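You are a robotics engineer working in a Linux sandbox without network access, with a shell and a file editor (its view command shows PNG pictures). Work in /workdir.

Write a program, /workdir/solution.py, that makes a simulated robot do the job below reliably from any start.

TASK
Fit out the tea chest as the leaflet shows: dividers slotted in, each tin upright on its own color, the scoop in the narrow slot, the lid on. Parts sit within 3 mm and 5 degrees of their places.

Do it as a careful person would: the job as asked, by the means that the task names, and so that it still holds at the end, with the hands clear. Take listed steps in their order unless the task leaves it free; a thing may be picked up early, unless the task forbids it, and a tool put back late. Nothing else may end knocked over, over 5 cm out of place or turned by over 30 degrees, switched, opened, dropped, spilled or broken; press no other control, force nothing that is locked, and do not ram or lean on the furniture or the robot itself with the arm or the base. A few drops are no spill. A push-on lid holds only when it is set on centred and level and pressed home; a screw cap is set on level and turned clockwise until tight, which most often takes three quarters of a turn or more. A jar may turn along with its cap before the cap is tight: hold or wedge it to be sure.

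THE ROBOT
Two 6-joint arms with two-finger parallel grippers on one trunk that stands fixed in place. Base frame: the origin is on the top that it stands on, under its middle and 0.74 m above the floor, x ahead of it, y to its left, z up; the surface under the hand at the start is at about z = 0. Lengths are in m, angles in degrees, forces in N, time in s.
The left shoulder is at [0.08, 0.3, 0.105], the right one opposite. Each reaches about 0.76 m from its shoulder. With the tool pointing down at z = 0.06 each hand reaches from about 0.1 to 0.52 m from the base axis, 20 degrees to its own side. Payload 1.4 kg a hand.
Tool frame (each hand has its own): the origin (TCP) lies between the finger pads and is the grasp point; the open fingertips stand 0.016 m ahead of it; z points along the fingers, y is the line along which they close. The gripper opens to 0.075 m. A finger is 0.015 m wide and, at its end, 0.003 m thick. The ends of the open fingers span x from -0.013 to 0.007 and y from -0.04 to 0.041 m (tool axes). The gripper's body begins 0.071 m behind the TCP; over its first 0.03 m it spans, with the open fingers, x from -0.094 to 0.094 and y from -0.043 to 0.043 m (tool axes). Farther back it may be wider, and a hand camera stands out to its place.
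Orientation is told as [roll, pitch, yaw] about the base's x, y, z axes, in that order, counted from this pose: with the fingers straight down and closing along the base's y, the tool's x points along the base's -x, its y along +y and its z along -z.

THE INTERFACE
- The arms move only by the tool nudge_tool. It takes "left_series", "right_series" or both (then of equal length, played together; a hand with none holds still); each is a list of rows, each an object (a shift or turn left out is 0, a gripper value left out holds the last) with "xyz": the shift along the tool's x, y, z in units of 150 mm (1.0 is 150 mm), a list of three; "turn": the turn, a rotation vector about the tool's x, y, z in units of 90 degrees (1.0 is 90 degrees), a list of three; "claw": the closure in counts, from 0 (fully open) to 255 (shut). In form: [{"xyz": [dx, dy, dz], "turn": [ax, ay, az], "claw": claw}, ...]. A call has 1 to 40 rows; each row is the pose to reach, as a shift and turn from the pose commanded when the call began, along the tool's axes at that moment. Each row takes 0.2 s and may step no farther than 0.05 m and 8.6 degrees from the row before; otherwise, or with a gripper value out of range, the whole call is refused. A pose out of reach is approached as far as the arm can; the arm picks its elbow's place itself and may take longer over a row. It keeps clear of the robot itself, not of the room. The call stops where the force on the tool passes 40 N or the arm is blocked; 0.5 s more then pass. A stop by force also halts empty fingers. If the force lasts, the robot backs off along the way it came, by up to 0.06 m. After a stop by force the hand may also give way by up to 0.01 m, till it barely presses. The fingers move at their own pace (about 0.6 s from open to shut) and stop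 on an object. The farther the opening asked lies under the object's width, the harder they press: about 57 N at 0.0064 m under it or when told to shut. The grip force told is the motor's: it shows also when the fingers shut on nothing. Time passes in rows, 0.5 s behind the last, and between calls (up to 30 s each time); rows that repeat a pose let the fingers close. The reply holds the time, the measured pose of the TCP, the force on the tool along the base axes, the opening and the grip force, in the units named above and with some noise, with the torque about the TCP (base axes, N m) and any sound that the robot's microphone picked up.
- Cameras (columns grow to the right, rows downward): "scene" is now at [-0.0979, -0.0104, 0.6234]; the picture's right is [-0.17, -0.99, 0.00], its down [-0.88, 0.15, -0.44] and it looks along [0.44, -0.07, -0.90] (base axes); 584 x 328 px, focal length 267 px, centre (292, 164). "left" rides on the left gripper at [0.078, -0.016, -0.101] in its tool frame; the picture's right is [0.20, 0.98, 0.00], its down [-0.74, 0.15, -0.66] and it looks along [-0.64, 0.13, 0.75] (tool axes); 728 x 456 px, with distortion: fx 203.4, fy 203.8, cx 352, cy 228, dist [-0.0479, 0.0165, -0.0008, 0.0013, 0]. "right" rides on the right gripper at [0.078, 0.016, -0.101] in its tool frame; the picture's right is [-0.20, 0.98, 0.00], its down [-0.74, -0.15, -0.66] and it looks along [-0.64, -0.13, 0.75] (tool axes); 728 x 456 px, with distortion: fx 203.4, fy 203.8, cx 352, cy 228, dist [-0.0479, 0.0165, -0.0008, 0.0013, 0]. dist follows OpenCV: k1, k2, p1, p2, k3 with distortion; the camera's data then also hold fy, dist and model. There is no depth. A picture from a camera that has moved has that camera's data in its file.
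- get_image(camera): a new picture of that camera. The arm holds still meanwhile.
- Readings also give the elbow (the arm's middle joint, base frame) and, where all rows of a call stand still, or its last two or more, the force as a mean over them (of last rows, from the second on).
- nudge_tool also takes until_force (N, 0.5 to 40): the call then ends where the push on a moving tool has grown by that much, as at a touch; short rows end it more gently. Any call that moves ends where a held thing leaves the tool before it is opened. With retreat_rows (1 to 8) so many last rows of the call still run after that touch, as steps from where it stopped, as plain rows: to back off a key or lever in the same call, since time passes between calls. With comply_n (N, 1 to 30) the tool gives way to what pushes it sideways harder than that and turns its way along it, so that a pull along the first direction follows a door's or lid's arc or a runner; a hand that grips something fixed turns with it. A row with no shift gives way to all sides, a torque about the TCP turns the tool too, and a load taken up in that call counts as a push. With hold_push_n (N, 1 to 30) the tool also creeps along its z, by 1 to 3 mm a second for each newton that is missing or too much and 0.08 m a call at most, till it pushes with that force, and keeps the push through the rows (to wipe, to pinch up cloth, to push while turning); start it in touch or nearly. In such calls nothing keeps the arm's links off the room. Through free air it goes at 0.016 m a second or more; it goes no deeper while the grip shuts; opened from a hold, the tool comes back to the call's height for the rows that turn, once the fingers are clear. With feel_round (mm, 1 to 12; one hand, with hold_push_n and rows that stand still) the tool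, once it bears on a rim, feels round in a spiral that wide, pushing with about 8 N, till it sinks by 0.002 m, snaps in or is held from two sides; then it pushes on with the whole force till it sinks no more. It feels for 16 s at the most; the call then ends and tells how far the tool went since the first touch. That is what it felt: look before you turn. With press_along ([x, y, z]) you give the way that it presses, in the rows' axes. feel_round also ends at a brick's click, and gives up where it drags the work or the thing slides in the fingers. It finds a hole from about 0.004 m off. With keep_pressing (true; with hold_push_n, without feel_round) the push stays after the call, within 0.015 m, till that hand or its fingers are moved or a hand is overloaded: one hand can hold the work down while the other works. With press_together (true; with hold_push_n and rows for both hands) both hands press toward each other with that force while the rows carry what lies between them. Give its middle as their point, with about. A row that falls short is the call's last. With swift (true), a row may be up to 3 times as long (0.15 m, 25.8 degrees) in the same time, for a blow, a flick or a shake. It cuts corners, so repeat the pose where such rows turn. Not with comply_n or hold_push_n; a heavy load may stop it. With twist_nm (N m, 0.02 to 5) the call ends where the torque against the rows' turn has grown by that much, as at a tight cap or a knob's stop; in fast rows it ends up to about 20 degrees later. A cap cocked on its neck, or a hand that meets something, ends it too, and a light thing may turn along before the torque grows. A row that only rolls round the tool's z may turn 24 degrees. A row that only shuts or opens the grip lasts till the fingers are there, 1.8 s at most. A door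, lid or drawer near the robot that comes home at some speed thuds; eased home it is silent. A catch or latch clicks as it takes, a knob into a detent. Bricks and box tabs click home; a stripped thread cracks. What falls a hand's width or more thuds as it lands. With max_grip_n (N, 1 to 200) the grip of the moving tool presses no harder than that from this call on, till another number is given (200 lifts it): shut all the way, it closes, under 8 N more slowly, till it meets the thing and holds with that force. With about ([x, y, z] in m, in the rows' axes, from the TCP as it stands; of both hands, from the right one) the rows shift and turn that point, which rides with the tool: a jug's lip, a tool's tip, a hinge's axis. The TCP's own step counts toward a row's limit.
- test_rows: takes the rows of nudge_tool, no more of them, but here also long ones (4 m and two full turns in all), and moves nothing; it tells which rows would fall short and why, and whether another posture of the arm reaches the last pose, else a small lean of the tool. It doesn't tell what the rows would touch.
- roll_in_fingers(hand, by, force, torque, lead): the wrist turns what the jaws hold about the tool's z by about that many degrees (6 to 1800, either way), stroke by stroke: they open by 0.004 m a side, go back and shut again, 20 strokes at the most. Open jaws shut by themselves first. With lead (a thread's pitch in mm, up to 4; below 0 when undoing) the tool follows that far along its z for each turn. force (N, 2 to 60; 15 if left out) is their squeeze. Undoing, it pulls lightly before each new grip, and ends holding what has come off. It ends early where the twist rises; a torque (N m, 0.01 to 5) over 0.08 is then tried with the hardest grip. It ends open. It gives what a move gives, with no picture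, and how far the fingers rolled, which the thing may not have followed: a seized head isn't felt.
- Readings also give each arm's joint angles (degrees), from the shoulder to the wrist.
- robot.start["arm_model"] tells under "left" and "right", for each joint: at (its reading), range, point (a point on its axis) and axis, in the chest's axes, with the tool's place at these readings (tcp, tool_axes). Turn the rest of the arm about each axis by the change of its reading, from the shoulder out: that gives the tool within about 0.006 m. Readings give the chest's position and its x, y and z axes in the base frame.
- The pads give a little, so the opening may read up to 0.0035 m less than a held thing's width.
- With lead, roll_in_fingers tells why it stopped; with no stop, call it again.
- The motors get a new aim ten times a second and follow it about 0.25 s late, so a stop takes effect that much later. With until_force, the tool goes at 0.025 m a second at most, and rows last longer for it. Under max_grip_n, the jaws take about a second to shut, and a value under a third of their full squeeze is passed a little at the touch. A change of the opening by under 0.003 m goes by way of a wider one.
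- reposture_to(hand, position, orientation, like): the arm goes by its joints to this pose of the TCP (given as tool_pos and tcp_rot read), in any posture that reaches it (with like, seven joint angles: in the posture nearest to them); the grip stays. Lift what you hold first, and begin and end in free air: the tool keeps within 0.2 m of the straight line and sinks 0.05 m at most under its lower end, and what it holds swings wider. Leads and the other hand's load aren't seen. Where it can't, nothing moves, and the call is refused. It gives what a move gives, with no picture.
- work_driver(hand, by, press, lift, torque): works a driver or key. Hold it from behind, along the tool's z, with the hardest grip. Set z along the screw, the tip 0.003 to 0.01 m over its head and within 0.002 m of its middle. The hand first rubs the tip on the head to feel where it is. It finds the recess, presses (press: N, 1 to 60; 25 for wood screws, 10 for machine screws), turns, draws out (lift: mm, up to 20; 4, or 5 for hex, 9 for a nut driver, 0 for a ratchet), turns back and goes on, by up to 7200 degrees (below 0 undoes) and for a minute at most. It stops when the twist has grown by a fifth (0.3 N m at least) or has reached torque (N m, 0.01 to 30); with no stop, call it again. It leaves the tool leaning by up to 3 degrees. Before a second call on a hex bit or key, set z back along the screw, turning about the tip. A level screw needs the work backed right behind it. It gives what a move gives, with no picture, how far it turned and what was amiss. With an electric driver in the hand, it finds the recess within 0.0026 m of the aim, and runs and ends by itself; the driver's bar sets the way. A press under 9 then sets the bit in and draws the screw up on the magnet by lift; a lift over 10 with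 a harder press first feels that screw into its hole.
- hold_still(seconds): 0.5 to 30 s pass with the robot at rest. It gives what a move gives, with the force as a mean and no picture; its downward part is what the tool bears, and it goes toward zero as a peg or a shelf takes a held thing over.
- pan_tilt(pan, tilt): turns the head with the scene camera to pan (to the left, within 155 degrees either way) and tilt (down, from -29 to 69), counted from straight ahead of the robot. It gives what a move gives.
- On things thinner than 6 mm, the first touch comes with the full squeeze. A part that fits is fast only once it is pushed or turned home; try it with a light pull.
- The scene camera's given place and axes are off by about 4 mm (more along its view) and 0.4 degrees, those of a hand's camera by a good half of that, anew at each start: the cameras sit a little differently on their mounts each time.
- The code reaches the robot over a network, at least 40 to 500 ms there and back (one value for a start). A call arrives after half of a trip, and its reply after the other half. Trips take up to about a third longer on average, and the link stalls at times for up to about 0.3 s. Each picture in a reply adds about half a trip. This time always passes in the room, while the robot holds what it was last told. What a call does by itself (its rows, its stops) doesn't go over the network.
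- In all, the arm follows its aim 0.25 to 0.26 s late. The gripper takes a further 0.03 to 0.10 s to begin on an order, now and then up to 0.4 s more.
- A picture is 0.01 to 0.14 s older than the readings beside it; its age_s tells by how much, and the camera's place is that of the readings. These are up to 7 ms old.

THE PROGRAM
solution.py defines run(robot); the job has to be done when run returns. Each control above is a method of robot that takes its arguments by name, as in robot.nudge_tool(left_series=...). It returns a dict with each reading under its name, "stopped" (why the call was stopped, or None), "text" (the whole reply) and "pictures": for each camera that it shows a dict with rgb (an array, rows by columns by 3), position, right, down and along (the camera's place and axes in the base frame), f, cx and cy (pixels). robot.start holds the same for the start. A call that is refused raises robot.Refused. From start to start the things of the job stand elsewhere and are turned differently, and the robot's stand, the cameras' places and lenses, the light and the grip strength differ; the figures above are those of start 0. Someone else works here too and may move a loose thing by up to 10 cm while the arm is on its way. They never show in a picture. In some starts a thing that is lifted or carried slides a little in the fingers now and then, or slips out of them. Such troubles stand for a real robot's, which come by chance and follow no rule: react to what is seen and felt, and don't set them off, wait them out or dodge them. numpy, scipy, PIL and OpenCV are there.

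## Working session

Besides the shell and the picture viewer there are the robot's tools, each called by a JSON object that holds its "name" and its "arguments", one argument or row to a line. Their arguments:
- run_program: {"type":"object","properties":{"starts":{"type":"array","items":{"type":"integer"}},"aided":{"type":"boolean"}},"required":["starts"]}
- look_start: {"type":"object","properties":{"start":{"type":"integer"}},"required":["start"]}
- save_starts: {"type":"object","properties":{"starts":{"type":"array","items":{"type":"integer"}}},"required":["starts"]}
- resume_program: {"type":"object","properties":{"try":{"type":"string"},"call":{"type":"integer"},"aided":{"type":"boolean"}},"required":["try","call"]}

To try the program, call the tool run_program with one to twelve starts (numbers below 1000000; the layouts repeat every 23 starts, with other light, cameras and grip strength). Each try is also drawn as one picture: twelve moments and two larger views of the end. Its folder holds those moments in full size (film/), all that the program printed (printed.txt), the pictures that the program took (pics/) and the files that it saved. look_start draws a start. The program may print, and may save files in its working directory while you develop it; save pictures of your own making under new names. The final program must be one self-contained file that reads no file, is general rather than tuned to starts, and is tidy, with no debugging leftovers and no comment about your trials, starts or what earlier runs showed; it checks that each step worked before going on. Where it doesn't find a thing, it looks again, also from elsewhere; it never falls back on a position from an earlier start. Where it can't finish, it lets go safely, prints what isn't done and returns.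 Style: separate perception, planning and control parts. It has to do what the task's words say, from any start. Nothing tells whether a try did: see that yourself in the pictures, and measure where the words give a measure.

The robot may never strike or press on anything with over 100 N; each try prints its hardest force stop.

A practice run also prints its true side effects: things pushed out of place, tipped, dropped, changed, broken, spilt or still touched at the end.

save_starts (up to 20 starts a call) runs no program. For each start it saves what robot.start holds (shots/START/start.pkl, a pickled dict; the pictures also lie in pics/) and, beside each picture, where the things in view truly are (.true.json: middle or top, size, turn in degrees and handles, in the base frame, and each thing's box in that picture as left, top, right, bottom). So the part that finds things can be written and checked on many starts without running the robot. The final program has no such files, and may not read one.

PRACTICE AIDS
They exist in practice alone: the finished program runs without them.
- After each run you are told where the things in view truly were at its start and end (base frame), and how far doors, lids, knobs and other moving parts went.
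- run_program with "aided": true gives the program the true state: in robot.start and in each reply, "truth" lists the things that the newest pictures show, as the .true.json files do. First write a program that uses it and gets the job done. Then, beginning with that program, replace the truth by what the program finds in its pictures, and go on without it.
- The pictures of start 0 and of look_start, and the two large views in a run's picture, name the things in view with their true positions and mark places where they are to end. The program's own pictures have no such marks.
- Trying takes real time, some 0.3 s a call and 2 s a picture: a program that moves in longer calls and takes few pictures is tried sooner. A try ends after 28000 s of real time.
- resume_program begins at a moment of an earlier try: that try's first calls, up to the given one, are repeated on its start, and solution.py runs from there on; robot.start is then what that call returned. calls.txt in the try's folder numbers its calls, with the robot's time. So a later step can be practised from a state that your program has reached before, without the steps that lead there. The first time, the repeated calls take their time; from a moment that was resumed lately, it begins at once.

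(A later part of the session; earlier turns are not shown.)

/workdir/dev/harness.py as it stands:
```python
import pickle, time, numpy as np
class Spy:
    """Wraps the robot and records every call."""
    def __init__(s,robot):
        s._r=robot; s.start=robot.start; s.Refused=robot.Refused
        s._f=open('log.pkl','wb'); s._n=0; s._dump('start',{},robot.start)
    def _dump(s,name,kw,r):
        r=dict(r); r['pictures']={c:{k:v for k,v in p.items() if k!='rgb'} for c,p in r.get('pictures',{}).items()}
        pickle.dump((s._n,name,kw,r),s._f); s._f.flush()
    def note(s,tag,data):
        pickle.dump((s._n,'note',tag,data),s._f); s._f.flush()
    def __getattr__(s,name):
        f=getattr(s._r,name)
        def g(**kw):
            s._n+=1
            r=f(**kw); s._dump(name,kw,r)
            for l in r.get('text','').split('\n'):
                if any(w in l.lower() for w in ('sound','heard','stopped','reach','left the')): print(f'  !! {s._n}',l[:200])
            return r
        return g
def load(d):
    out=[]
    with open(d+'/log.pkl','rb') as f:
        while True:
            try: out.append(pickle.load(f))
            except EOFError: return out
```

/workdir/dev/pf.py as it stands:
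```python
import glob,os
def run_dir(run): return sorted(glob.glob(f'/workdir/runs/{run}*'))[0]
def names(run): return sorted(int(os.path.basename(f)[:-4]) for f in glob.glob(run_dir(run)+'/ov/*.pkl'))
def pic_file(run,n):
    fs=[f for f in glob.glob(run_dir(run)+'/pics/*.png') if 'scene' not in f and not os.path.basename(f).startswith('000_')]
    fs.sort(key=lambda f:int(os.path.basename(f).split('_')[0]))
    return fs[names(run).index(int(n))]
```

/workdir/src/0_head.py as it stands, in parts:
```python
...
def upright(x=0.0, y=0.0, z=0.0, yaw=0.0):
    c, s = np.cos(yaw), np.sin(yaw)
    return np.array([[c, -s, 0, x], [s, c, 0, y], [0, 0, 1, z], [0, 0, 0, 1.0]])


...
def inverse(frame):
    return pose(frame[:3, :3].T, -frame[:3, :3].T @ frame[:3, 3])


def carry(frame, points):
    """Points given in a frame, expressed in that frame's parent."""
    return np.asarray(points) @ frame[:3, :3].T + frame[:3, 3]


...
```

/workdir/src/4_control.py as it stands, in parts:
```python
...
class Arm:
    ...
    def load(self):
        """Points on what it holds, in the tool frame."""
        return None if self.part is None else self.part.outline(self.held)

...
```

```bash
cd /workdir; grep "==\|SETBACK\|Stopped\|relay\|PLACED\|find\|Trace\|Error\|real\|!!\|While\|plan" runs/036_start70/trace.txt | cut -c1-170 | uniq -c | head -70; for k in 69 74 75; do echo $k; grep "SETBACK\|Stopped\|relay\|PLACED\|Trace\|Error\|real\|!!\|While" runs/036_start$k/trace.txt | cut -c1-120 | uniq -c | head -30; done
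```

```text
      1   find 006 {'che': np.float64(1.53), 'lid': np.float64(1.67), 'div': np.float64(1.28), 'blu': np.float64(1.37), 'gre': np.float64(1.43), 'red': np.float64(1.49), 'bla': n
      1   find 012 {}
      1 == long divider
      1   plan long divider 1  0.04
      1   width 0.004 held vs plan [-3.5 -2.2 -2.5] [-0.1  0.2  0.7] [-67.  33.  83.  64.   0.  16.]
      1   plan long divider 1  0.03
      1   SETBACK the long divider doesn't go in
      1   plan long divider 1  0.45
      1   SETBACK the long divider isn't where it was
      1   find 079 {'lon': np.float64(1.2)}
      1   find 085 {'lon': np.float64(1.2)}
      1   find 087 {'lon': np.float64(1.2)}
      1   find 089 {}
      1   plan long divider 1  0.51
      1   SETBACK the long divider isn't where it was
      1   find 097 {'lon': np.float64(1.09)}
      1   find 103 {'lon': np.float64(1.09)}
      1   find 105 {'lon': np.float64(1.09)}
      1   find 107 {'lon': np.float64(1.1)}
      1   find 109 {'lon': np.float64(1.1)}
      1   find 113 {'lon': np.float64(1.1)}
      1   find 115 {'lon': np.float64(1.1)}
      1   find 117 {'lon': np.float64(1.1)}
      1   find 119 {'lon': np.float64(1.1)}
      1   find 123 {'lon': np.float64(1.1)}
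      1   find 125 {'lon': np.float64(1.1)}
      1   find 127 {'lon': np.float64(1.1)}
      1   find 129 {'lon': np.float64(1.1)}
      1   find 133 {'lon': np.float64(1.1)}
      1   find 135 {'lon': np.float64(1.1)}
      1   find 137 {'lon': np.float64(1.1)}
      1   find 139 {'lon': np.float64(1.1)}
      1   plan long divider 1  0.38
      1   SETBACK the long divider isn't where it was
      1   find 150 {'lon': np.float64(1.02)}
      1   find 156 {'lon': np.float64(1.02)}
      1   find 158 {'lon': np.float64(1.02)}
      1   find 160 {'lon': np.float64(1.1)}
      1   find 162 {'lon': np.float64(1.1)}
      1   find 166 {'lon': np.float64(1.1)}
      1   find 168 {'lon': np.float64(1.1)}
      1   find 170 {'lon': np.float64(1.1)}
      1   find 172 {'lon': np.float64(1.17)}
      1   find 176 {'lon': np.float64(1.17)}
      1   find 178 {'lon': np.float64(1.17)}
      1   find 180 {'lon': np.float64(1.17)}
      1   find 182 {'lon': np.float64(1.17)}
      1   find 186 {'lon': np.float64(1.17)}
      1   find 188 {'lon': np.float64(1.17)}
      1   find 190 {'lon': np.float64(1.17)}
      1   find 192 {'lon': np.float64(1.17)}
      1   plan long divider 1  0.04
      1   SETBACK the long divider isn't where it was
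      1   find 201 {'lon': np.float64(1.03)}
      1   find 207 {'lon': np.float64(1.03)}
      1   find 209 {'lon': np.float64(1.03)}
      1   find 211 {'lon': np.float64(1.09)}
      1   find 213 {'lon': np.float64(1.09)}
      1   find 217 {'lon': np.float64(1.09)}
      1   find 219 {'lon': np.float64(1.09)}
      1   find 221 {'lon': np.float64(1.09)}
      1   find 223 {'lon': np.float64(1.09)}
      1   find 227 {'lon': np.float64(1.09)}
      1   find 229 {'lon': np.float64(1.09)}
      1   find 231 {'lon': np.float64(1.1)}
      1   find 233 {'lon': np.float64(1.1)}
      1   find 237 {'lon': np.float64(1.1)}
      1   find 239 {'lon': np.float64(1.1)}
      1   find 241 {'lon': np.float64(1.1)}
      1   find 243 {'lon': np.float64(1.1)}
69
      1   PLACED [-0.49  0.16 -0.02] [ 0.08  0.   -0.26]
      1   PLACED [ 0.07 -0.22  0.03] [-0.24 -0.   -0.06]
      1   PLACED [-0.42 -0.02  0.03] [-0.   -0.    0.05]
      1   PLACED [ 0.37 -1.14  0.03] [ 0.05  0.11 -0.01]
      1   PLACED [0.12 0.29 0.06] [ 0.03  0.03 -0.  ]
      1   PLACED [ 0.48  0.01 -0.18] [ 0.11 -0.02  0.  ]
      1   PLACED [ 0.36  0.15 -0.07] [ 0.15  0.01 -0.01]
      1   PLACED [0.09 0.26 0.11] [-0.01  0.05 -0.01]
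      2   plan yellow tin 1 relay 3.66
      1   plan yellow tin 1 relay 3.59
      1   PLACED [-0.24 -0.17 -0.16] [-0.08  0.16  0.01]
      1   plan scoop -1 relay 5.21
      1   PLACED [-0.4  -1.45  0.05] [ 0.12  0.03 -0.23]
      1   PLACED [ 0.04 -1.41 -1.26] [ 1.06 -0.37  0.01]
      1 real time 584
74
      1   PLACED [-0.21  0.56  0.  ] [ 0.35 -0.   -0.16]
      1   PLACED [-0.1  -0.19  0.01] [-0.18  0.    0.04]
      1   PLACED [ 0.31 -0.38  0.04] [-0.34  0.   -0.08]
      1   PLACED [-0.21 -0.2   0.1 ] [-0.1   0.07  0.  ]
      1   PLACED [-0.77 -0.33  0.1 ] [ 0.01 -0.06  0.01]
      1   PLACED [ 0.67  0.59 -0.19] [0.09 0.07 0.01]
      1   PLACED [ 0.05  0.56 -0.18] [0.07 0.03 0.  ]
      1   PLACED [-0.48  0.27  0.08] [-0.03  0.01  0.  ]
      1   PLACED [-0.44  0.23 -0.24] [-0.03  0.05 -0.  ]
      1   plan scoop 1 relay 5.37
      1   plan scoop 1 relay 5.33
      1   PLACED [0.13 0.26 0.11] [-0.03 -0.14 -0.22]
      1   PLACED [-0.21 -1.97  1.27] [-0.33 -0.09  0.01]
      1 real time 567
75
      1   PLACED [0.05 0.17 0.  ] [0.15 0.   0.07]
      1   PLACED [-0.54  0.17  0.05] [ 0.29 -0.    0.03]
      1   PLACED [-0.56 -0.17  0.05] [ 0.08 -0.    0.02]
      1   PLACED [1.23 0.17 0.1 ] [0.04 0.04 0.  ]
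      1   plan green tin 1 relay 4.14
      1   plan green tin 1 relay 4.41
      1   plan green tin 1 relay 3.41
      1   PLACED [-0.09 -1.08  0.07] [ 0.   -0.01 -0.  ]
      1   PLACED [ 0.17  0.3  -0.1 ] [-0.01 -0.01  0.  ]
      1   PLACED [-0.24 -0.14  0.01] [0.09 0.01 0.  ]
      1   PLACED [0.97 0.75 0.16] [-0.1  -0.01  0.  ]
      1   PLACED [-0.21  0.74 -0.29] [ 0.14  0.08 -0.  ]
      1   plan scoop 1 relay 6.6
      1   plan scoop 1 relay 5.75
      1   PLACED [ 0.09  1.03 -0.09] [ 0.04  0.02 -1.62]
      1   PLACED [ 0.84 -1.97 -1.43] [-1.02 -0.25  0.02]
      1 real time 622
```

View /workdir/runs/036_start70/film.png

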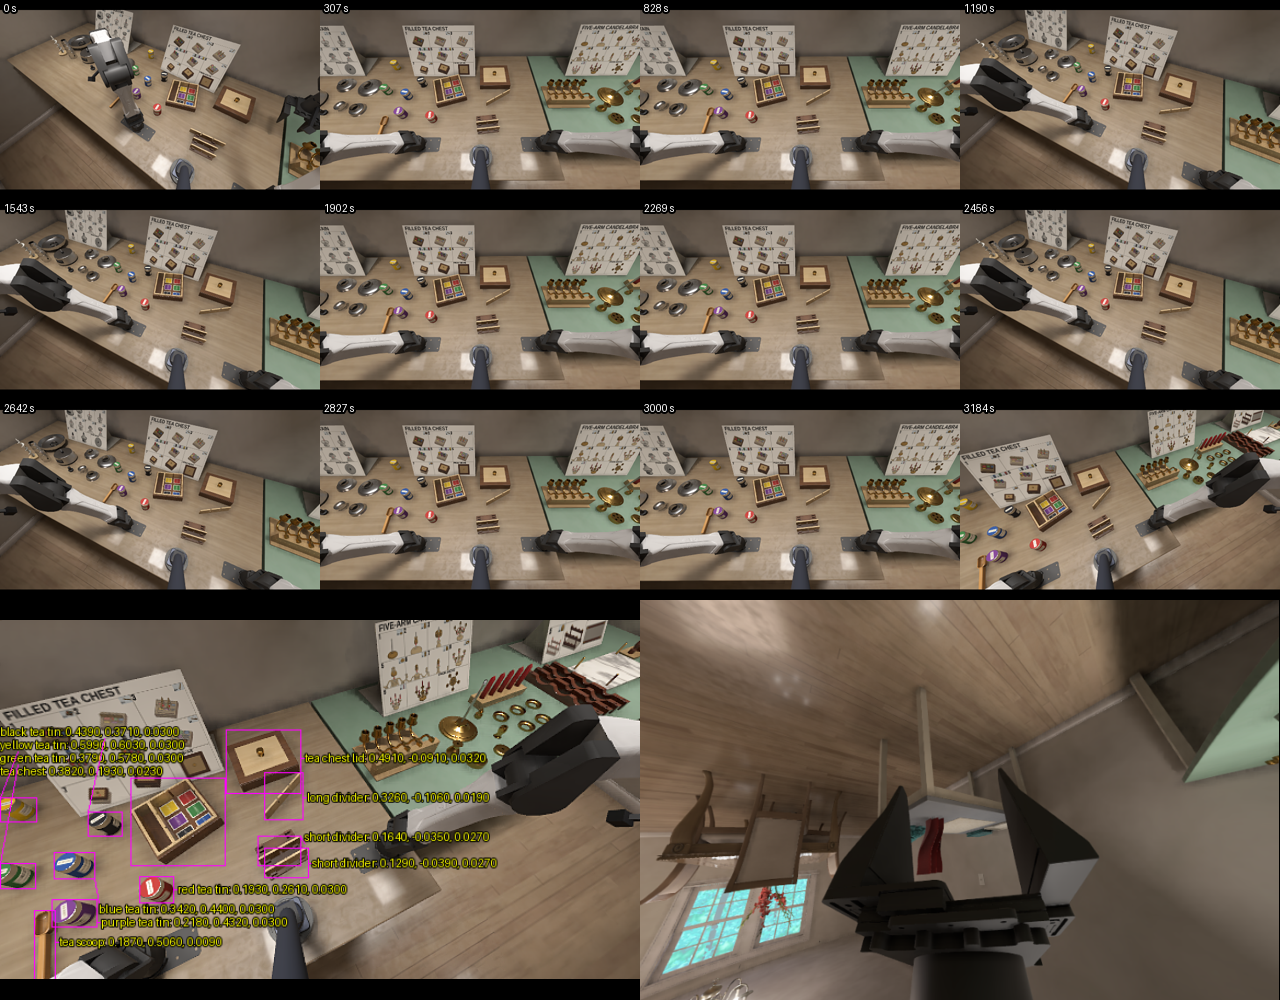

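```bash
cd /workdir; sed -n 1,75p runs/036_start70/trace.txt | cut -c1-200
```

```text
  find 006 {'che': np.float64(1.53), 'lid': np.float64(1.67), 'div': np.float64(1.28), 'blu': np.float64(1.37), 'gre': np.float64(1.43), 'red': np.float64(1.49), 'bla': np.float64(1.59), 'pur': np.flo
  find 012 {}
== long divider
  plan long divider 1  0.04
    [014] divider rest r0 sup 0.21 n 182 d [-0.8  0.4 -6.8] [ 1.   1.5 -0.1]
    [014] divider rest r0.04 sup 0.73 n 481 d [-11.    8.1   4.1] [-1.6  2.4 -0.4]
    [014] long divider within sup 0.68 n 192 [-0.5   0.02  0.01] [0.2 0.  0. ]
    [016] divider rest r0 sup 0.72 n 504 d [ 0.3 -0.2  2.4] [-0.   0.  -0.1]
    [016] long divider within sup 0.70 n 200 [-0.03  0.02  0.01] [0.1 0.  0. ]
    [019] divider rest r0 sup 0.70 n 347 d [-0.3 -0.5  2.3] [ 0.2  0.4 -0.3]
    [019] long divider within sup 0.82 n 77 [-0.01  0.07  0.04] [-0.1  0.   0. ]
  width 0.004 held vs plan [-3.5 -2.2 -2.5] [-0.1  0.2  0.7] [-67.  33.  83.  64.   0.  16.]
  plan long divider 1  0.03
  seat [-16.  29.  89.  61.   0. -33.]
    [022] held 0.13 n 12 | 0.39 n 42 [ 0.4 -0.   0.2] [  0.  -18.4  -0. ] | 0.72 n 57 [  0.2   0.  -12.4] [ 0. -2.  0.]
     MOVED 1
     MOVED 1.6
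    [022] chest r0 sup 0.82 n 813 d [-3.3  1.  -0.3] [-0.3  0.4  1.9]
    [024] held 0.71 n 56 | 0.69 n 55 [-0.1  0.   0.1] [ 0.  -0.4  0. ] | 0.70 n 55 [-0.6  0.  -0.8] [ 0.  -1.4  0. ]
    [024] chest r0 sup 0.83 n 785 d [ 0.4 -0.2 -1.3] [-0.2  0.  -0.1]
    [026] held 0.65 n 51 | 0.76 n 61 [ 0.6  0.1 -0.2] [ 0.  -1.3  0.1] | 0.73 n 60 [ 1.2  0.1 -2.2] [ 0.  -2.8  0.1]
     MOVED 1
    [026] chest r0 sup 0.85 n 756 d [ 1.4 -0.8 -1.1] [-0.2 -0.3  0. ]
   line [-5.41 -0.52  8.65] [ 0.07  4.54 -0.23] top 15.5 chest [377.8 192.7] -164.0
    [028] held 0.73 n 57 | 0.75 n 57 [-0.1  0.   0. ] [ 0.  -0.3  0. ] | 0.76 n 58 [-0.2  0.  -0.2] [ 0.  -0.5  0. ]
    [028] chest r0 sup 0.85 n 769 d [-2.1  0.9 -1. ] [-0.1  0.3 -0.1]
   near end [-1.7  2.9 32.7] [-0.2  6.8  0.2]
    [030] held 0.03 n 3 | 0.68 n 52 [ 1.   0.1 -0.5] [0.  7.  0.1] | 0.63 n 50 [ 3.6  0.  -1.7] [0.  6.9 0. ]
     MOVED 1
    [030] chest r0 sup 0.85 n 736 d [ 0.5  0.6 -1. ] [-0.3  0.1 -0.2]
   sink 30 [-4.26  1.38  3.67] [-0.9   7.74 -0.04] top 15.3 chest [378.9 191.8] -164.3
    [032] held 0.93 n 68 | 0.93 n 68 [-0.   0.   0.1] [-0.   0.1  0. ] | 0.93 n 68 [0.3 0.  0.9] [0.  0.6 0. ]
    [032] chest r0 sup 0.89 n 785 d [-0.3 -0.2 -0. ] [-0.2  0.   0.1]
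    [034] held 0.80 n 60 | 0.81 n 62 [-0.1  0.   0.1] [ 0.  -0.1  0. ] | 0.73 n 56 [0.3 0.  1.1] [0.  0.6 0. ]
    [034] chest r0 sup 0.86 n 760 d [ 0.  -0.9 -0.7] [ 0.1 -0.2  0.2]
   line [-6.87  0.27  9.17] [0.5  5.72 0.13] top 17.8 chest [379.1 193.1] -163.9
    [036] held 0.71 n 54 | 0.72 n 55 [-0.1  0.   0.1] [ 0. -0.  0.] | 0.70 n 53 [0.4 0.  1.2] [0.  0.8 0. ]
    [036] chest r0 sup 0.85 n 752 d [-1.6  0.5 -0.8] [-0.1  0.1 -0.1]
   near end [-2.4  2.  33.1] [-0.2  6.6  0.2]
    [038] held 0.01 n 1 | 0.63 n 47 [0.  0.  0.1] [0.  5.6 0. ] | 0.69 n 51 [4.5 0.  0.4] [0.  6.5 0. ]
     MOVED 1
    [038] chest r0 sup 0.88 n 741 d [ 0.9  0.5 -0.7] [-0.3  0.  -0.2]
   sink 30 [-3.27  0.8   4.11] [-0.81  6.45 -0.28] top 13.8 chest [379.3 192.2] -164.0
    [040] held 0.67 n 50 | 0.80 n 57 [ 0.6  0.1 -0.2] [0.  0.2 0.1] | 0.73 n 53 [1.7 0.  1. ] [0.  1.6 0. ]
    [040] chest r0 sup 0.87 n 769 d [-0.4 -0.2 -0.2] [-0.2 -0.   0.1]
    [042] held 0.66 n 49 | 0.77 n 55 [ 0.6  0.  -0.2] [0.  0.2 0.1] | 0.67 n 49 [2.1 0.  1.4] [0.  2.1 0. ]
    [042] chest r0 sup 0.84 n 753 d [ 0.  -0.7 -0.6] [ 0.3 -0.3  0.1]
   line [-7.48 -0.18  8.  ] [ 0.62  5.98 -0.02] top 17.0 chest [379.7 193.2] -163.8
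    [044] held 0.65 n 48 | 0.73 n 52 [ 0.6  0.  -0.1] [0.  0.2 0.1] | 0.71 n 52 [1.9 0.  1.4] [0.  1.9 0. ]
    [044] chest r0 sup 0.86 n 747 d [-1.3  0.1 -0.4] [-0.   0.2  0. ]
   near end [-2.4  2.6 32. ] [0.1 7.1 0.2]
    [046] held 0.03 n 2 | 0.58 n 40 [0.  0.  0.2] [-0.   5.3  0. ] | 0.69 n 48 [4.3 0.  0.7] [0.  6.7 0. ]
     MOVED 1
    [046] chest r0 sup 0.84 n 712 d [ 1.2  0.8 -0.6] [-0.3 -0.1 -0.1]
   sink 30 [-2.67  1.54  3.83] [-0.59  6.04 -0.32] top 12.9 chest [379.5 192. ] -163.8
    [048] held 0.63 n 43 | 0.67 n 45 [0.  0.  0.1] [-0.   0.6  0. ] | 0.69 n 45 [-2.4  0.   1.7] [-0.   1.1  0. ]
    [048] chest r0 sup 0.86 n 746 d [-0.6 -0.2  0.1] [-0.1  0.1  0.1]
    [050] held 0.63 n 43 | 0.62 n 42 [0.1 0.  0.1] [-0.   0.5  0. ] | 0.68 n 46 [3.2 0.  1.1] [0. 2. 0.]
    [050] chest r0 sup 0.84 n 757 d [-0.3 -0.8 -0.6] [ 0.1 -0.3  0.1]
   line [-7.65 -0.63  8.84] [0.54 5.76 0.17] top 17.5 chest [380.3 193.2] -163.7
    [052] held 0.69 n 47 | 0.72 n 47 [ 0.8  0.1 -0.5] [ 0.  -0.6  0.1] | 0.77 n 52 [4.3 0.  0.7] [0.  1.8 0. ]
    [052] chest r0 sup 0.83 n 735 d [-0.8  0.4 -0.2] [-0.   0.1 -0. ]
   near end [-1.8  2.6 32.4] [0.  6.7 0.1]
    [054] held 0.00 n 0 | 0.56 n 34 [0.  0.  0.1] [-0.   4.5  0. ] | 0.60 n 41 [ 8.1  0.  -0.4] [0.  6.6 0. ]
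     MOVED 1
    [054] chest r0 sup 0.83 n 693 d [ 1.5  0.6 -0.7] [-0.2  0.  -0.1]
   sink 30 [-1.83  1.68  4.22] [-0.31  5.13 -0.28] top 11.9 chest [379.5 191.8] -163.8
    [056] held 0.53 n 33 | 0.56 n 34 [-0.  0.  0.] [-0.   0.5  0. ] | 0.60 n 34 [-2.7  0.   1.2] [-0.   0.4  0. ]
    [056] chest r0 sup 0.83 n 712 d [-0.9 -0.6  0.4] [-0.   0.1  0.1]
    [058] held 0.45 n 28 | 0.51 n 31 [ 0.1 -0.   0.2] [-0.   0.6  0. ] | 0.74 n 48 [5.3 0.  1.5] [0.  3.2 0. ]
     MOVED 1.6
    [058] chest r0 sup 0.83 n 720 d [-0.2 -0.2 -0.6] [ 0.2 -0.1  0. ]
   line [-13.26   0.86   5.66] [0.4  9.29 0.13] top 19.6 chest [380.3 192.9] -163.7
    [060] held 0.74 n 48 | 0.76 n 49 [-0.1  0.   0.1] [ 0.  -0.1  0. ] | 0.74 n 48 [-0.2  0.   0. ] [ 0.  -0.2  0. ]
    [060] chest r0 sup 0.83 n 725 d [ 0.   0.1 -0.1] [-0.1  0.1  0.2]
```

```bash
cd /workdir; sed -n 75,130p runs/036_start70/trace.txt | cut -c1-200; cd dev; python ov.py 036_start70 19,22,28,30,38,58 3 0.45; cat ov.py
```

```text
    [060] chest r0 sup 0.83 n 725 d [ 0.   0.1 -0.1] [-0.1  0.1  0.2]
   line [-6.86  0.3   8.57] [-0.08  6.14 -0.07] top 17.8 chest [380.2 192.6] -163.6
    [062] held 0.70 n 45 | 0.70 n 45 [-0.1  0.   0.1] [-0.  -0.1  0. ] | 0.71 n 46 [ 0.7  0.  -0.8] [ 0.  -0.5  0. ]
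    [062] chest r0 sup 0.83 n 711 d [-2.5  0.   0. ] [-0.   0.1  0.2]
   near end [-5.7  2.7 31.3] [ 0.7  7.  -0.2]
    [064] held 0.83 n 54 | 0.83 n 54 [-0.2  0.   0.1] [ 0.  -0.2  0. ] | 0.83 n 54 [-0.4  0.   0. ] [ 0.  -0.4  0. ]
    [064] chest r0 sup 0.85 n 707 d [0.9 0.1 0.5] [ 0.   0.  -0.1]
  SETBACK the long divider doesn't go in
    [067] held 0.27 n 16 | 0.32 n 19 [-0.2 -0.   0.4] [-0.  -0.1 -0. ] | 0.30 n 18 [0.2 0.  1. ] [0.  0.3 0. ]
  plan long divider 1  0.45
    [073] long divider r0 sup 0.19 n 66 d [2.3 3.5 0.1] [ 4.1  1.8 -1.3]
    [073] long divider r0.04 sup 0.31 n 115 d [  4.7   0.9 -17.3] [0.6 2.4 1.2]
    [073] long divider r0.13 sup 0.31 n 115 d [  4.7   0.9 -17.3] [0.6 2.4 1.2]
  SETBACK the long divider isn't where it was
  find 079 {'lon': np.float64(1.2)}
  find 085 {'lon': np.float64(1.2)}
  find 087 {'lon': np.float64(1.2)}
  find 089 {}
  plan long divider 1  0.51
    [091] long divider r0 sup 0.43 n 142 d [ 1.1  4.6 -4. ] [2.  0.8 0.9]
    [091] long divider r0.04 sup 0.52 n 162 d [ 1.3  7.8 -4.1] [6.8 0.7 0.8]
    [091] long divider r0.13 sup 0.52 n 162 d [ 1.3  7.8 -4.1] [6.8 0.7 0.8]
  SETBACK the long divider isn't where it was
  find 097 {'lon': np.float64(1.09)}
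  find 103 {'lon': np.float64(1.09)}
  find 105 {'lon': np.float64(1.09)}
  find 107 {'lon': np.float64(1.1)}
  find 109 {'lon': np.float64(1.1)}
  find 113 {'lon': np.float64(1.1)}
  find 115 {'lon': np.float64(1.1)}
  find 117 {'lon': np.float64(1.1)}
  find 119 {'lon': np.float64(1.1)}
  find 123 {'lon': np.float64(1.1)}
  find 125 {'lon': np.float64(1.1)}
  find 127 {'lon': np.float64(1.1)}
  find 129 {'lon': np.float64(1.1)}
  find 133 {'lon': np.float64(1.1)}
  find 135 {'lon': np.float64(1.1)}
  find 137 {'lon': np.float64(1.1)}
  find 139 {'lon': np.float64(1.1)}
  plan long divider 1  0.38
    [144] long divider r0 sup 0.32 n 125 d [-3.8 -3.8  0.1] [-2.6  0.4  0.8]
    [144] long divider r0.04 sup 0.53 n 181 d [ -3. -12.   8.] [-9.2 -0.6  0.9]
    [144] long divider r0.13 sup 0.53 n 181 d [ -3. -12.   8.] [-9.2 -0.6  0.9]
  SETBACK the long divider isn't where it was
  find 150 {'lon': np.float64(1.02)}
  find 156 {'lon': np.float64(1.02)}
  find 158 {'lon': np.float64(1.02)}
  find 160 {'lon': np.float64(1.1)}
  find 162 {'lon': np.float64(1.1)}
  find 166 {'lon': np.float64(1.1)}
  find 168 {'lon': np.float64(1.1)}
  find 170 {'lon': np.float64(1.1)}
  find 172 {'lon': np.float64(1.17)}
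  find 176 {'lon': np.float64(1.17)}
  find 178 {'lon': np.float64(1.17)}
import sys,glob,cv2,numpy as np
d=sys.argv[1]; names=sys.argv[2].split(','); cols=int(sys.argv[3]) if len(sys.argv)>3 else 2; sc=float(sys.argv[4]) if len(sys.argv)>4 else .6
crop=[int(x) for x in sys.argv[5].split(',')] if len(sys.argv)>5 else None
ims=[]
for n in names:
    im=cv2.imread(glob.glob(f'/workdir/runs/{d}*/ov/{int(n):03d}.jpg')[0])
    if crop: im=im[crop[1]:crop[3],crop[0]:crop[2]].copy(); cv2.putText(im,n,(4,20),0,.7,(0,255,255),2)
    ims.append(cv2.resize(im,None,fx=sc,fy=sc,interpolation=cv2.INTER_AREA))
while len(ims)%cols: ims.append(ims[0]*0)
cv2.imwrite('/workdir/view/a.png',np.vstack([np.hstack(ims[i:i+cols]) for i in range(0,len(ims),cols)]))
```

```bash
cd /workdir/dev; python ov.py 036_start70 19,22,28,30,38,58 2 0.9 300,100,1150,650; cat > t36.py <<'E'
from lib import *
run=sys.argv[1]; name=sys.argv[2]; a,b=int(sys.argv[3]),int(sys.argv[4])
L=load(run_dir(run))
for n,nm,kw,r in L:
    if a<=n<=b and nm!='note' and 'truth' in r:
        T=r['truth']; T=T['things'] if isinstance(T,dict) else T
        ch=[t for t in T if t['name']=='tea chest']
        for t in T:
            if t['name']==name:
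                s=''
                if ch: s=(carry(inverse(upright(*ch[0]['centre'][:2],0,ch[0]['yaw']*DEG)),t['centre'])*1000).round(1), round((t['yaw']-ch[0]['yaw']+180)%360-180,1)
                print(n,nm,t['centre'],t['yaw'],t.get('foot_top_z'),{k:v for k,v in t.items() if k not in('name','centre','yaw','foot_top_z','box','size','handles')},s, ch and (ch[0]['centre'],ch[0]['yaw']))
E
python t36.py 036_start70 "long divider" 14 75
```

```text
14 get_image [0.2, -0.03, 0.027] -83.0 [0.008, 0.046] {'tilt': 0} (array([235.4, 161.2,  27. ]), 80.0) ([0.378, 0.193, 0.023], -163.0)
15 nudge_tool [0.2, -0.03, 0.027] -83.0 [0.008, 0.046] {'tilt': 0} (array([235.4, 161.2,  27. ]), 80.0) ([0.378, 0.193, 0.023], -163.0)
16 get_image [0.2, -0.03, 0.027] -83.0 [0.008, 0.046] {'tilt': 0} (array([235.4, 161.2,  27. ]), 80.0) ([0.378, 0.193, 0.023], -163.0)
17 nudge_tool [0.2, -0.03, 0.027] -83.0 [0.008, 0.046] {'tilt': 0} (array([235.4, 161.2,  27. ]), 80.0) ([0.378, 0.193, 0.023], -163.0)
18 nudge_tool [0.2, -0.03, 0.027] -84.0 [0.008, 0.046] {'tilt': 0} (array([235.4, 161.2,  27. ]), 79.0) ([0.378, 0.193, 0.023], -163.0)
19 get_image [0.2, -0.03, 0.027] -84.0 [0.008, 0.046] {'tilt': 0} (array([235.4, 161.2,  27. ]), 79.0) ([0.378, 0.193, 0.023], -163.0)
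20 nudge_tool [0.2, -0.033, 0.072] -84.0 [0.052, 0.091] {'tilt': 1} (array([236.3, 164.1,  72. ]), 79.0) ([0.378, 0.193, 0.023], -163.0)
21 nudge_tool [0.377, 0.175, 0.105] 16.0 [0.085, 0.124] {'tilt': 0} (array([  6.2,  16.9, 105. ]), 179.0) ([0.378, 0.193, 0.023], -163.0)
22 get_image [0.377, 0.175, 0.105] 16.0 [0.085, 0.124] {'tilt': 0} (array([  6.2,  16.9, 105. ]), 179.0) ([0.378, 0.193, 0.023], -163.0)
23 nudge_tool [0.382, 0.173, 0.075] 18.0 [0.053, 0.097] {'tilt': 2} (array([ 2. , 20.3, 75. ]), -179.0) ([0.378, 0.193, 0.023], -163.0)
24 get_image [0.382, 0.173, 0.075] 18.0 [0.053, 0.097] {'tilt': 2} (array([ 2. , 20.3, 75. ]), -179.0) ([0.378, 0.193, 0.023], -163.0)
25 nudge_tool [0.377, 0.171, 0.067] 18.0 [0.037, 0.097] {'tilt': 8} (array([ 7.4, 20.7, 67. ]), -179.0) ([0.378, 0.193, 0.023], -163.0)
26 get_image [0.377, 0.171, 0.067] 18.0 [0.037, 0.097] {'tilt': 8} (array([ 7.4, 20.7, 67. ]), -179.0) ([0.378, 0.193, 0.023], -163.0)
27 nudge_tool [0.382, 0.176, 0.057] 18.0 [0.024, 0.091] {'tilt': 10} (array([ 2.1, 17.1, 57. ]), -179.0) ([0.379, 0.193, 0.023], -163.0)
28 get_image [0.382, 0.176, 0.057] 18.0 [0.024, 0.091] {'tilt': 10} (array([ 2.1, 17.1, 57. ]), -179.0) ([0.379, 0.193, 0.023], -163.0)
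29 nudge_tool [0.38, 0.174, 0.049] 18.0 [0.012, 0.085] {'tilt': 12} (array([ 4.6, 18.5, 49. ]), -179.0) ([0.379, 0.193, 0.023], -163.0)
30 get_image [0.38, 0.174, 0.049] 18.0 [0.012, 0.085] {'tilt': 12} (array([ 4.6, 18.5, 49. ]), -179.0) ([0.379, 0.193, 0.023], -163.0)
31 nudge_tool [0.383, 0.173, 0.067] 18.0 [0.042, 0.093] {'tilt': 4} (array([ 2. , 20.3, 67. ]), -179.0) ([0.379, 0.193, 0.023], -163.0)
32 get_image [0.383, 0.173, 0.067] 18.0 [0.042, 0.093] {'tilt': 4} (array([ 2. , 20.3, 67. ]), -179.0) ([0.379, 0.193, 0.023], -163.0)
33 nudge_tool [0.377, 0.172, 0.068] 18.0 [0.034, 0.102] {'tilt': 10} (array([ 8.1, 19.5, 68. ]), -179.0) ([0.379, 0.193, 0.023], -163.0)
34 get_image [0.377, 0.172, 0.068] 18.0 [0.034, 0.102] {'tilt': 10} (array([ 8.1, 19.5, 68. ]), -179.0) ([0.379, 0.193, 0.023], -163.0)
35 nudge_tool [0.382, 0.175, 0.058] 18.0 [0.023, 0.093] {'tilt': 11} (array([ 2.4, 18.1, 58. ]), -179.0) ([0.379, 0.193, 0.023], -163.0)
36 get_image [0.383, 0.175, 0.058] 18.0 [0.023, 0.093] {'tilt': 11} (array([ 1.4, 18.4, 58. ]), -179.0) ([0.379, 0.193, 0.023], -163.0)
37 nudge_tool [0.381, 0.173, 0.05] 18.0 [0.015, 0.085] {'tilt': 11} (array([ 3.9, 19.7, 50. ]), -179.0) ([0.379, 0.193, 0.023], -163.0)
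38 get_image [0.381, 0.173, 0.05] 18.0 [0.015, 0.085] {'tilt': 11} (array([ 3.9, 19.7, 50. ]), -179.0) ([0.379, 0.193, 0.023], -163.0)
39 nudge_tool [0.384, 0.172, 0.07] 18.0 [0.043, 0.096] {'tilt': 5} (array([ 1.4, 21.5, 70. ]), -179.0) ([0.379, 0.193, 0.023], -163.0)
40 get_image [0.384, 0.172, 0.07] 18.0 [0.043, 0.096] {'tilt': 5} (array([ 1.4, 21.5, 70. ]), -179.0) ([0.379, 0.193, 0.023], -163.0)
41 nudge_tool [0.377, 0.171, 0.068] 18.0 [0.033, 0.104] {'tilt': 11} (array([ 8.3, 20.5, 68. ]), -179.0) ([0.379, 0.193, 0.023], -163.0)
42 get_image [0.377, 0.171, 0.068] 18.0 [0.033, 0.104] {'tilt': 11} (array([ 8.3, 20.5, 68. ]), -179.0) ([0.379, 0.193, 0.023], -163.0)
43 nudge_tool [0.383, 0.175, 0.059] 18.0 [0.022, 0.096] {'tilt': 12} (array([ 2.4, 18.1, 59. ]), -179.0) ([0.38, 0.193, 0.023], -163.0)
44 get_image [0.383, 0.175, 0.059] 18.0 [0.022, 0.096] {'tilt': 12} (array([ 2.4, 18.1, 59. ]), -179.0) ([0.38, 0.193, 0.023], -163.0)
45 nudge_tool [0.382, 0.174, 0.051] 18.0 [0.017, 0.085] {'tilt': 10} (array([ 3.6, 18.8, 51. ]), -179.0) ([0.38, 0.193, 0.023], -163.0)
46 get_image [0.382, 0.174, 0.051] 18.0 [0.016, 0.085] {'tilt': 10} (array([ 3.6, 18.8, 51. ]), -179.0) ([0.38, 0.193, 0.023], -163.0)
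47 nudge_tool [0.384, 0.172, 0.07] 18.0 [0.044, 0.097] {'tilt': 5} (array([ 2.3, 21.3, 70. ]), -179.0) ([0.38, 0.193, 0.023], -163.0)
48 get_image [0.384, 0.172, 0.07] 18.0 [0.044, 0.097] {'tilt': 5} (array([ 2.3, 21.3, 70. ]), -179.0) ([0.38, 0.193, 0.023], -163.0)
49 nudge_tool [0.378, 0.17, 0.07] 18.0 [0.035, 0.105] {'tilt': 11} (array([ 8.6, 21.4, 70. ]), -179.0) ([0.38, 0.193, 0.023], -163.0)
50 get_image [0.378, 0.17, 0.07] 18.0 [0.035, 0.104] {'tilt': 11} (array([ 8.6, 21.4, 70. ]), -179.0) ([0.38, 0.193, 0.023], -163.0)
51 nudge_tool [0.383, 0.175, 0.059] 18.0 [0.023, 0.095] {'tilt': 12} (array([ 2.4, 18.1, 59. ]), -179.0) ([0.38, 0.193, 0.023], -163.0)
52 get_image [0.383, 0.175, 0.059] 18.0 [0.023, 0.095] {'tilt': 12} (array([ 2.4, 18.1, 59. ]), -179.0) ([0.38, 0.193, 0.023], -163.0)
53 nudge_tool [0.383, 0.174, 0.052] 18.0 [0.019, 0.085] {'tilt': 9} (array([ 2.7, 19. , 52. ]), -179.0) ([0.38, 0.193, 0.023], -163.0)
54 get_image [0.383, 0.174, 0.052] 18.0 [0.019, 0.085] {'tilt': 10} (array([ 2.7, 19. , 52. ]), -179.0) ([0.38, 0.193, 0.023], -163.0)
55 nudge_tool [0.384, 0.172, 0.071] 18.0 [0.044, 0.098] {'tilt': 5} (array([ 2.3, 21.3, 71. ]), -179.0) ([0.38, 0.193, 0.023], -163.0)
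56 get_image [0.384, 0.172, 0.071] 18.0 [0.044, 0.098] {'tilt': 5} (array([ 2.3, 21.3, 71. ]), -179.0) ([0.38, 0.193, 0.023], -163.0)
57 nudge_tool [0.377, 0.172, 0.07] 18.0 [0.035, 0.105] {'tilt': 11} (array([ 9. , 19.2, 70. ]), -179.0) ([0.38, 0.193, 0.023], -163.0)
58 get_image [0.377, 0.172, 0.07] 18.0 [0.035, 0.105] {'tilt': 11} (array([ 9. , 19.2, 70. ]), -179.0) ([0.38, 0.193, 0.023], -163.0)
59 nudge_tool [0.383, 0.172, 0.074] 18.0 [0.043, 0.104] {'tilt': 8} (array([ 3.3, 21. , 74. ]), -179.0) ([0.38, 0.193, 0.023], -163.0)
60 get_image [0.383, 0.173, 0.073] 18.0 [0.043, 0.104] {'tilt': 8} (array([ 3., 20., 73.]), -179.0) ([0.38, 0.193, 0.023], -163.0)
61 nudge_tool [0.386, 0.177, 0.062] 18.0 [0.03, 0.094] {'tilt': 9} (array([ 1.1, 16.5, 62. ]), -180.0) ([0.382, 0.193, 0.023], -162.0)
62 get_image [0.386, 0.177, 0.062] 18.0 [0.03, 0.094] {'tilt': 9} (array([ 1.1, 16.5, 62. ]), -180.0) ([0.382, 0.193, 0.023], -162.0)
63 nudge_tool [0.39, 0.175, 0.075] 18.0 [0.053, 0.097] {'tilt': 2} (array([-2. , 19.6, 75. ]), -180.0) ([0.382, 0.193, 0.023], -162.0)
64 get_image [0.39, 0.175, 0.075] 18.0 [0.053, 0.097] {'tilt': 2} (array([-2. , 19.6, 75. ]), -180.0) ([0.382, 0.193, 0.023], -162.0)
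65 nudge_tool [0.389, 0.174, 0.12] 18.0 [0.098, 0.142] {'tilt': 2} (array([ -0.8,  20.2, 120. ]), -180.0) ([0.382, 0.193, 0.023], -162.0)
66 nudge_tool [0.321, -0.099, 0.054] -58.0 [0.031, 0.077] {'tilt': 3} (array([148.2, 258.9,  54. ]), 104.0) ([0.382, 0.193, 0.023], -162.0)
67 get_image [0.321, -0.099, 0.054] -58.0 [0.031, 0.077] {'tilt': 3} (array([148.2, 258.9,  54. ]), 104.0) ([0.382, 0.193, 0.023], -162.0)
68 nudge_tool [0.321, -0.099, 0.029] -58.0 [0.006, 0.051] {'tilt': 2} (array([148.2, 258.9,  29. ]), 104.0) ([0.382, 0.193, 0.023], -162.0)
69 nudge_tool [0.326, -0.106, 0.019] -58.0 [0.0, 0.038] {'tilt': 0} (array([145.7, 267.1,  19. ]), 104.0) ([0.382, 0.193, 0.023], -162.0)
70 nudge_tool [0.326, -0.106, 0.019] -58.0 [0.0, 0.038] {'tilt': 0} (array([145.7, 267.1,  19. ]), 104.0) ([0.382, 0.193, 0.023], -162.0)
71 nudge_tool [0.326, -0.106, 0.019] -58.0 [0.0, 0.038] {'tilt': 0} (array([145.7, 267.1,  19. ]), 104.0) ([0.382, 0.193, 0.023], -162.0)
72 nudge_tool [0.326, -0.106, 0.019] -58.0 [0.0, 0.038] {'tilt': 0} (array([145.7, 267.1,  19. ]), 104.0) ([0.382, 0.193, 0.023], -162.0)
73 get_image [0.326, -0.106, 0.019] -58.0 [0.0, 0.038] {'tilt': 0} (array([145.7, 267.1,  19. ]), 104.0) ([0.382, 0.193, 0.023], -162.0)
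74 nudge_tool [0.326, -0.106, 0.019] -58.0 [0.0, 0.038] {'tilt': 0} (array([145.7, 267.1,  19. ]), 104.0) ([0.382, 0.193, 0.023], -162.0)
75 nudge_tool [0.326, -0.106, 0.019] -58.0 [0.0, 0.038] {'tilt': 0} (array([145.7, 267.1,  19. ]), 104.0) ([0.382, 0.193, 0.023], -162.0)
```

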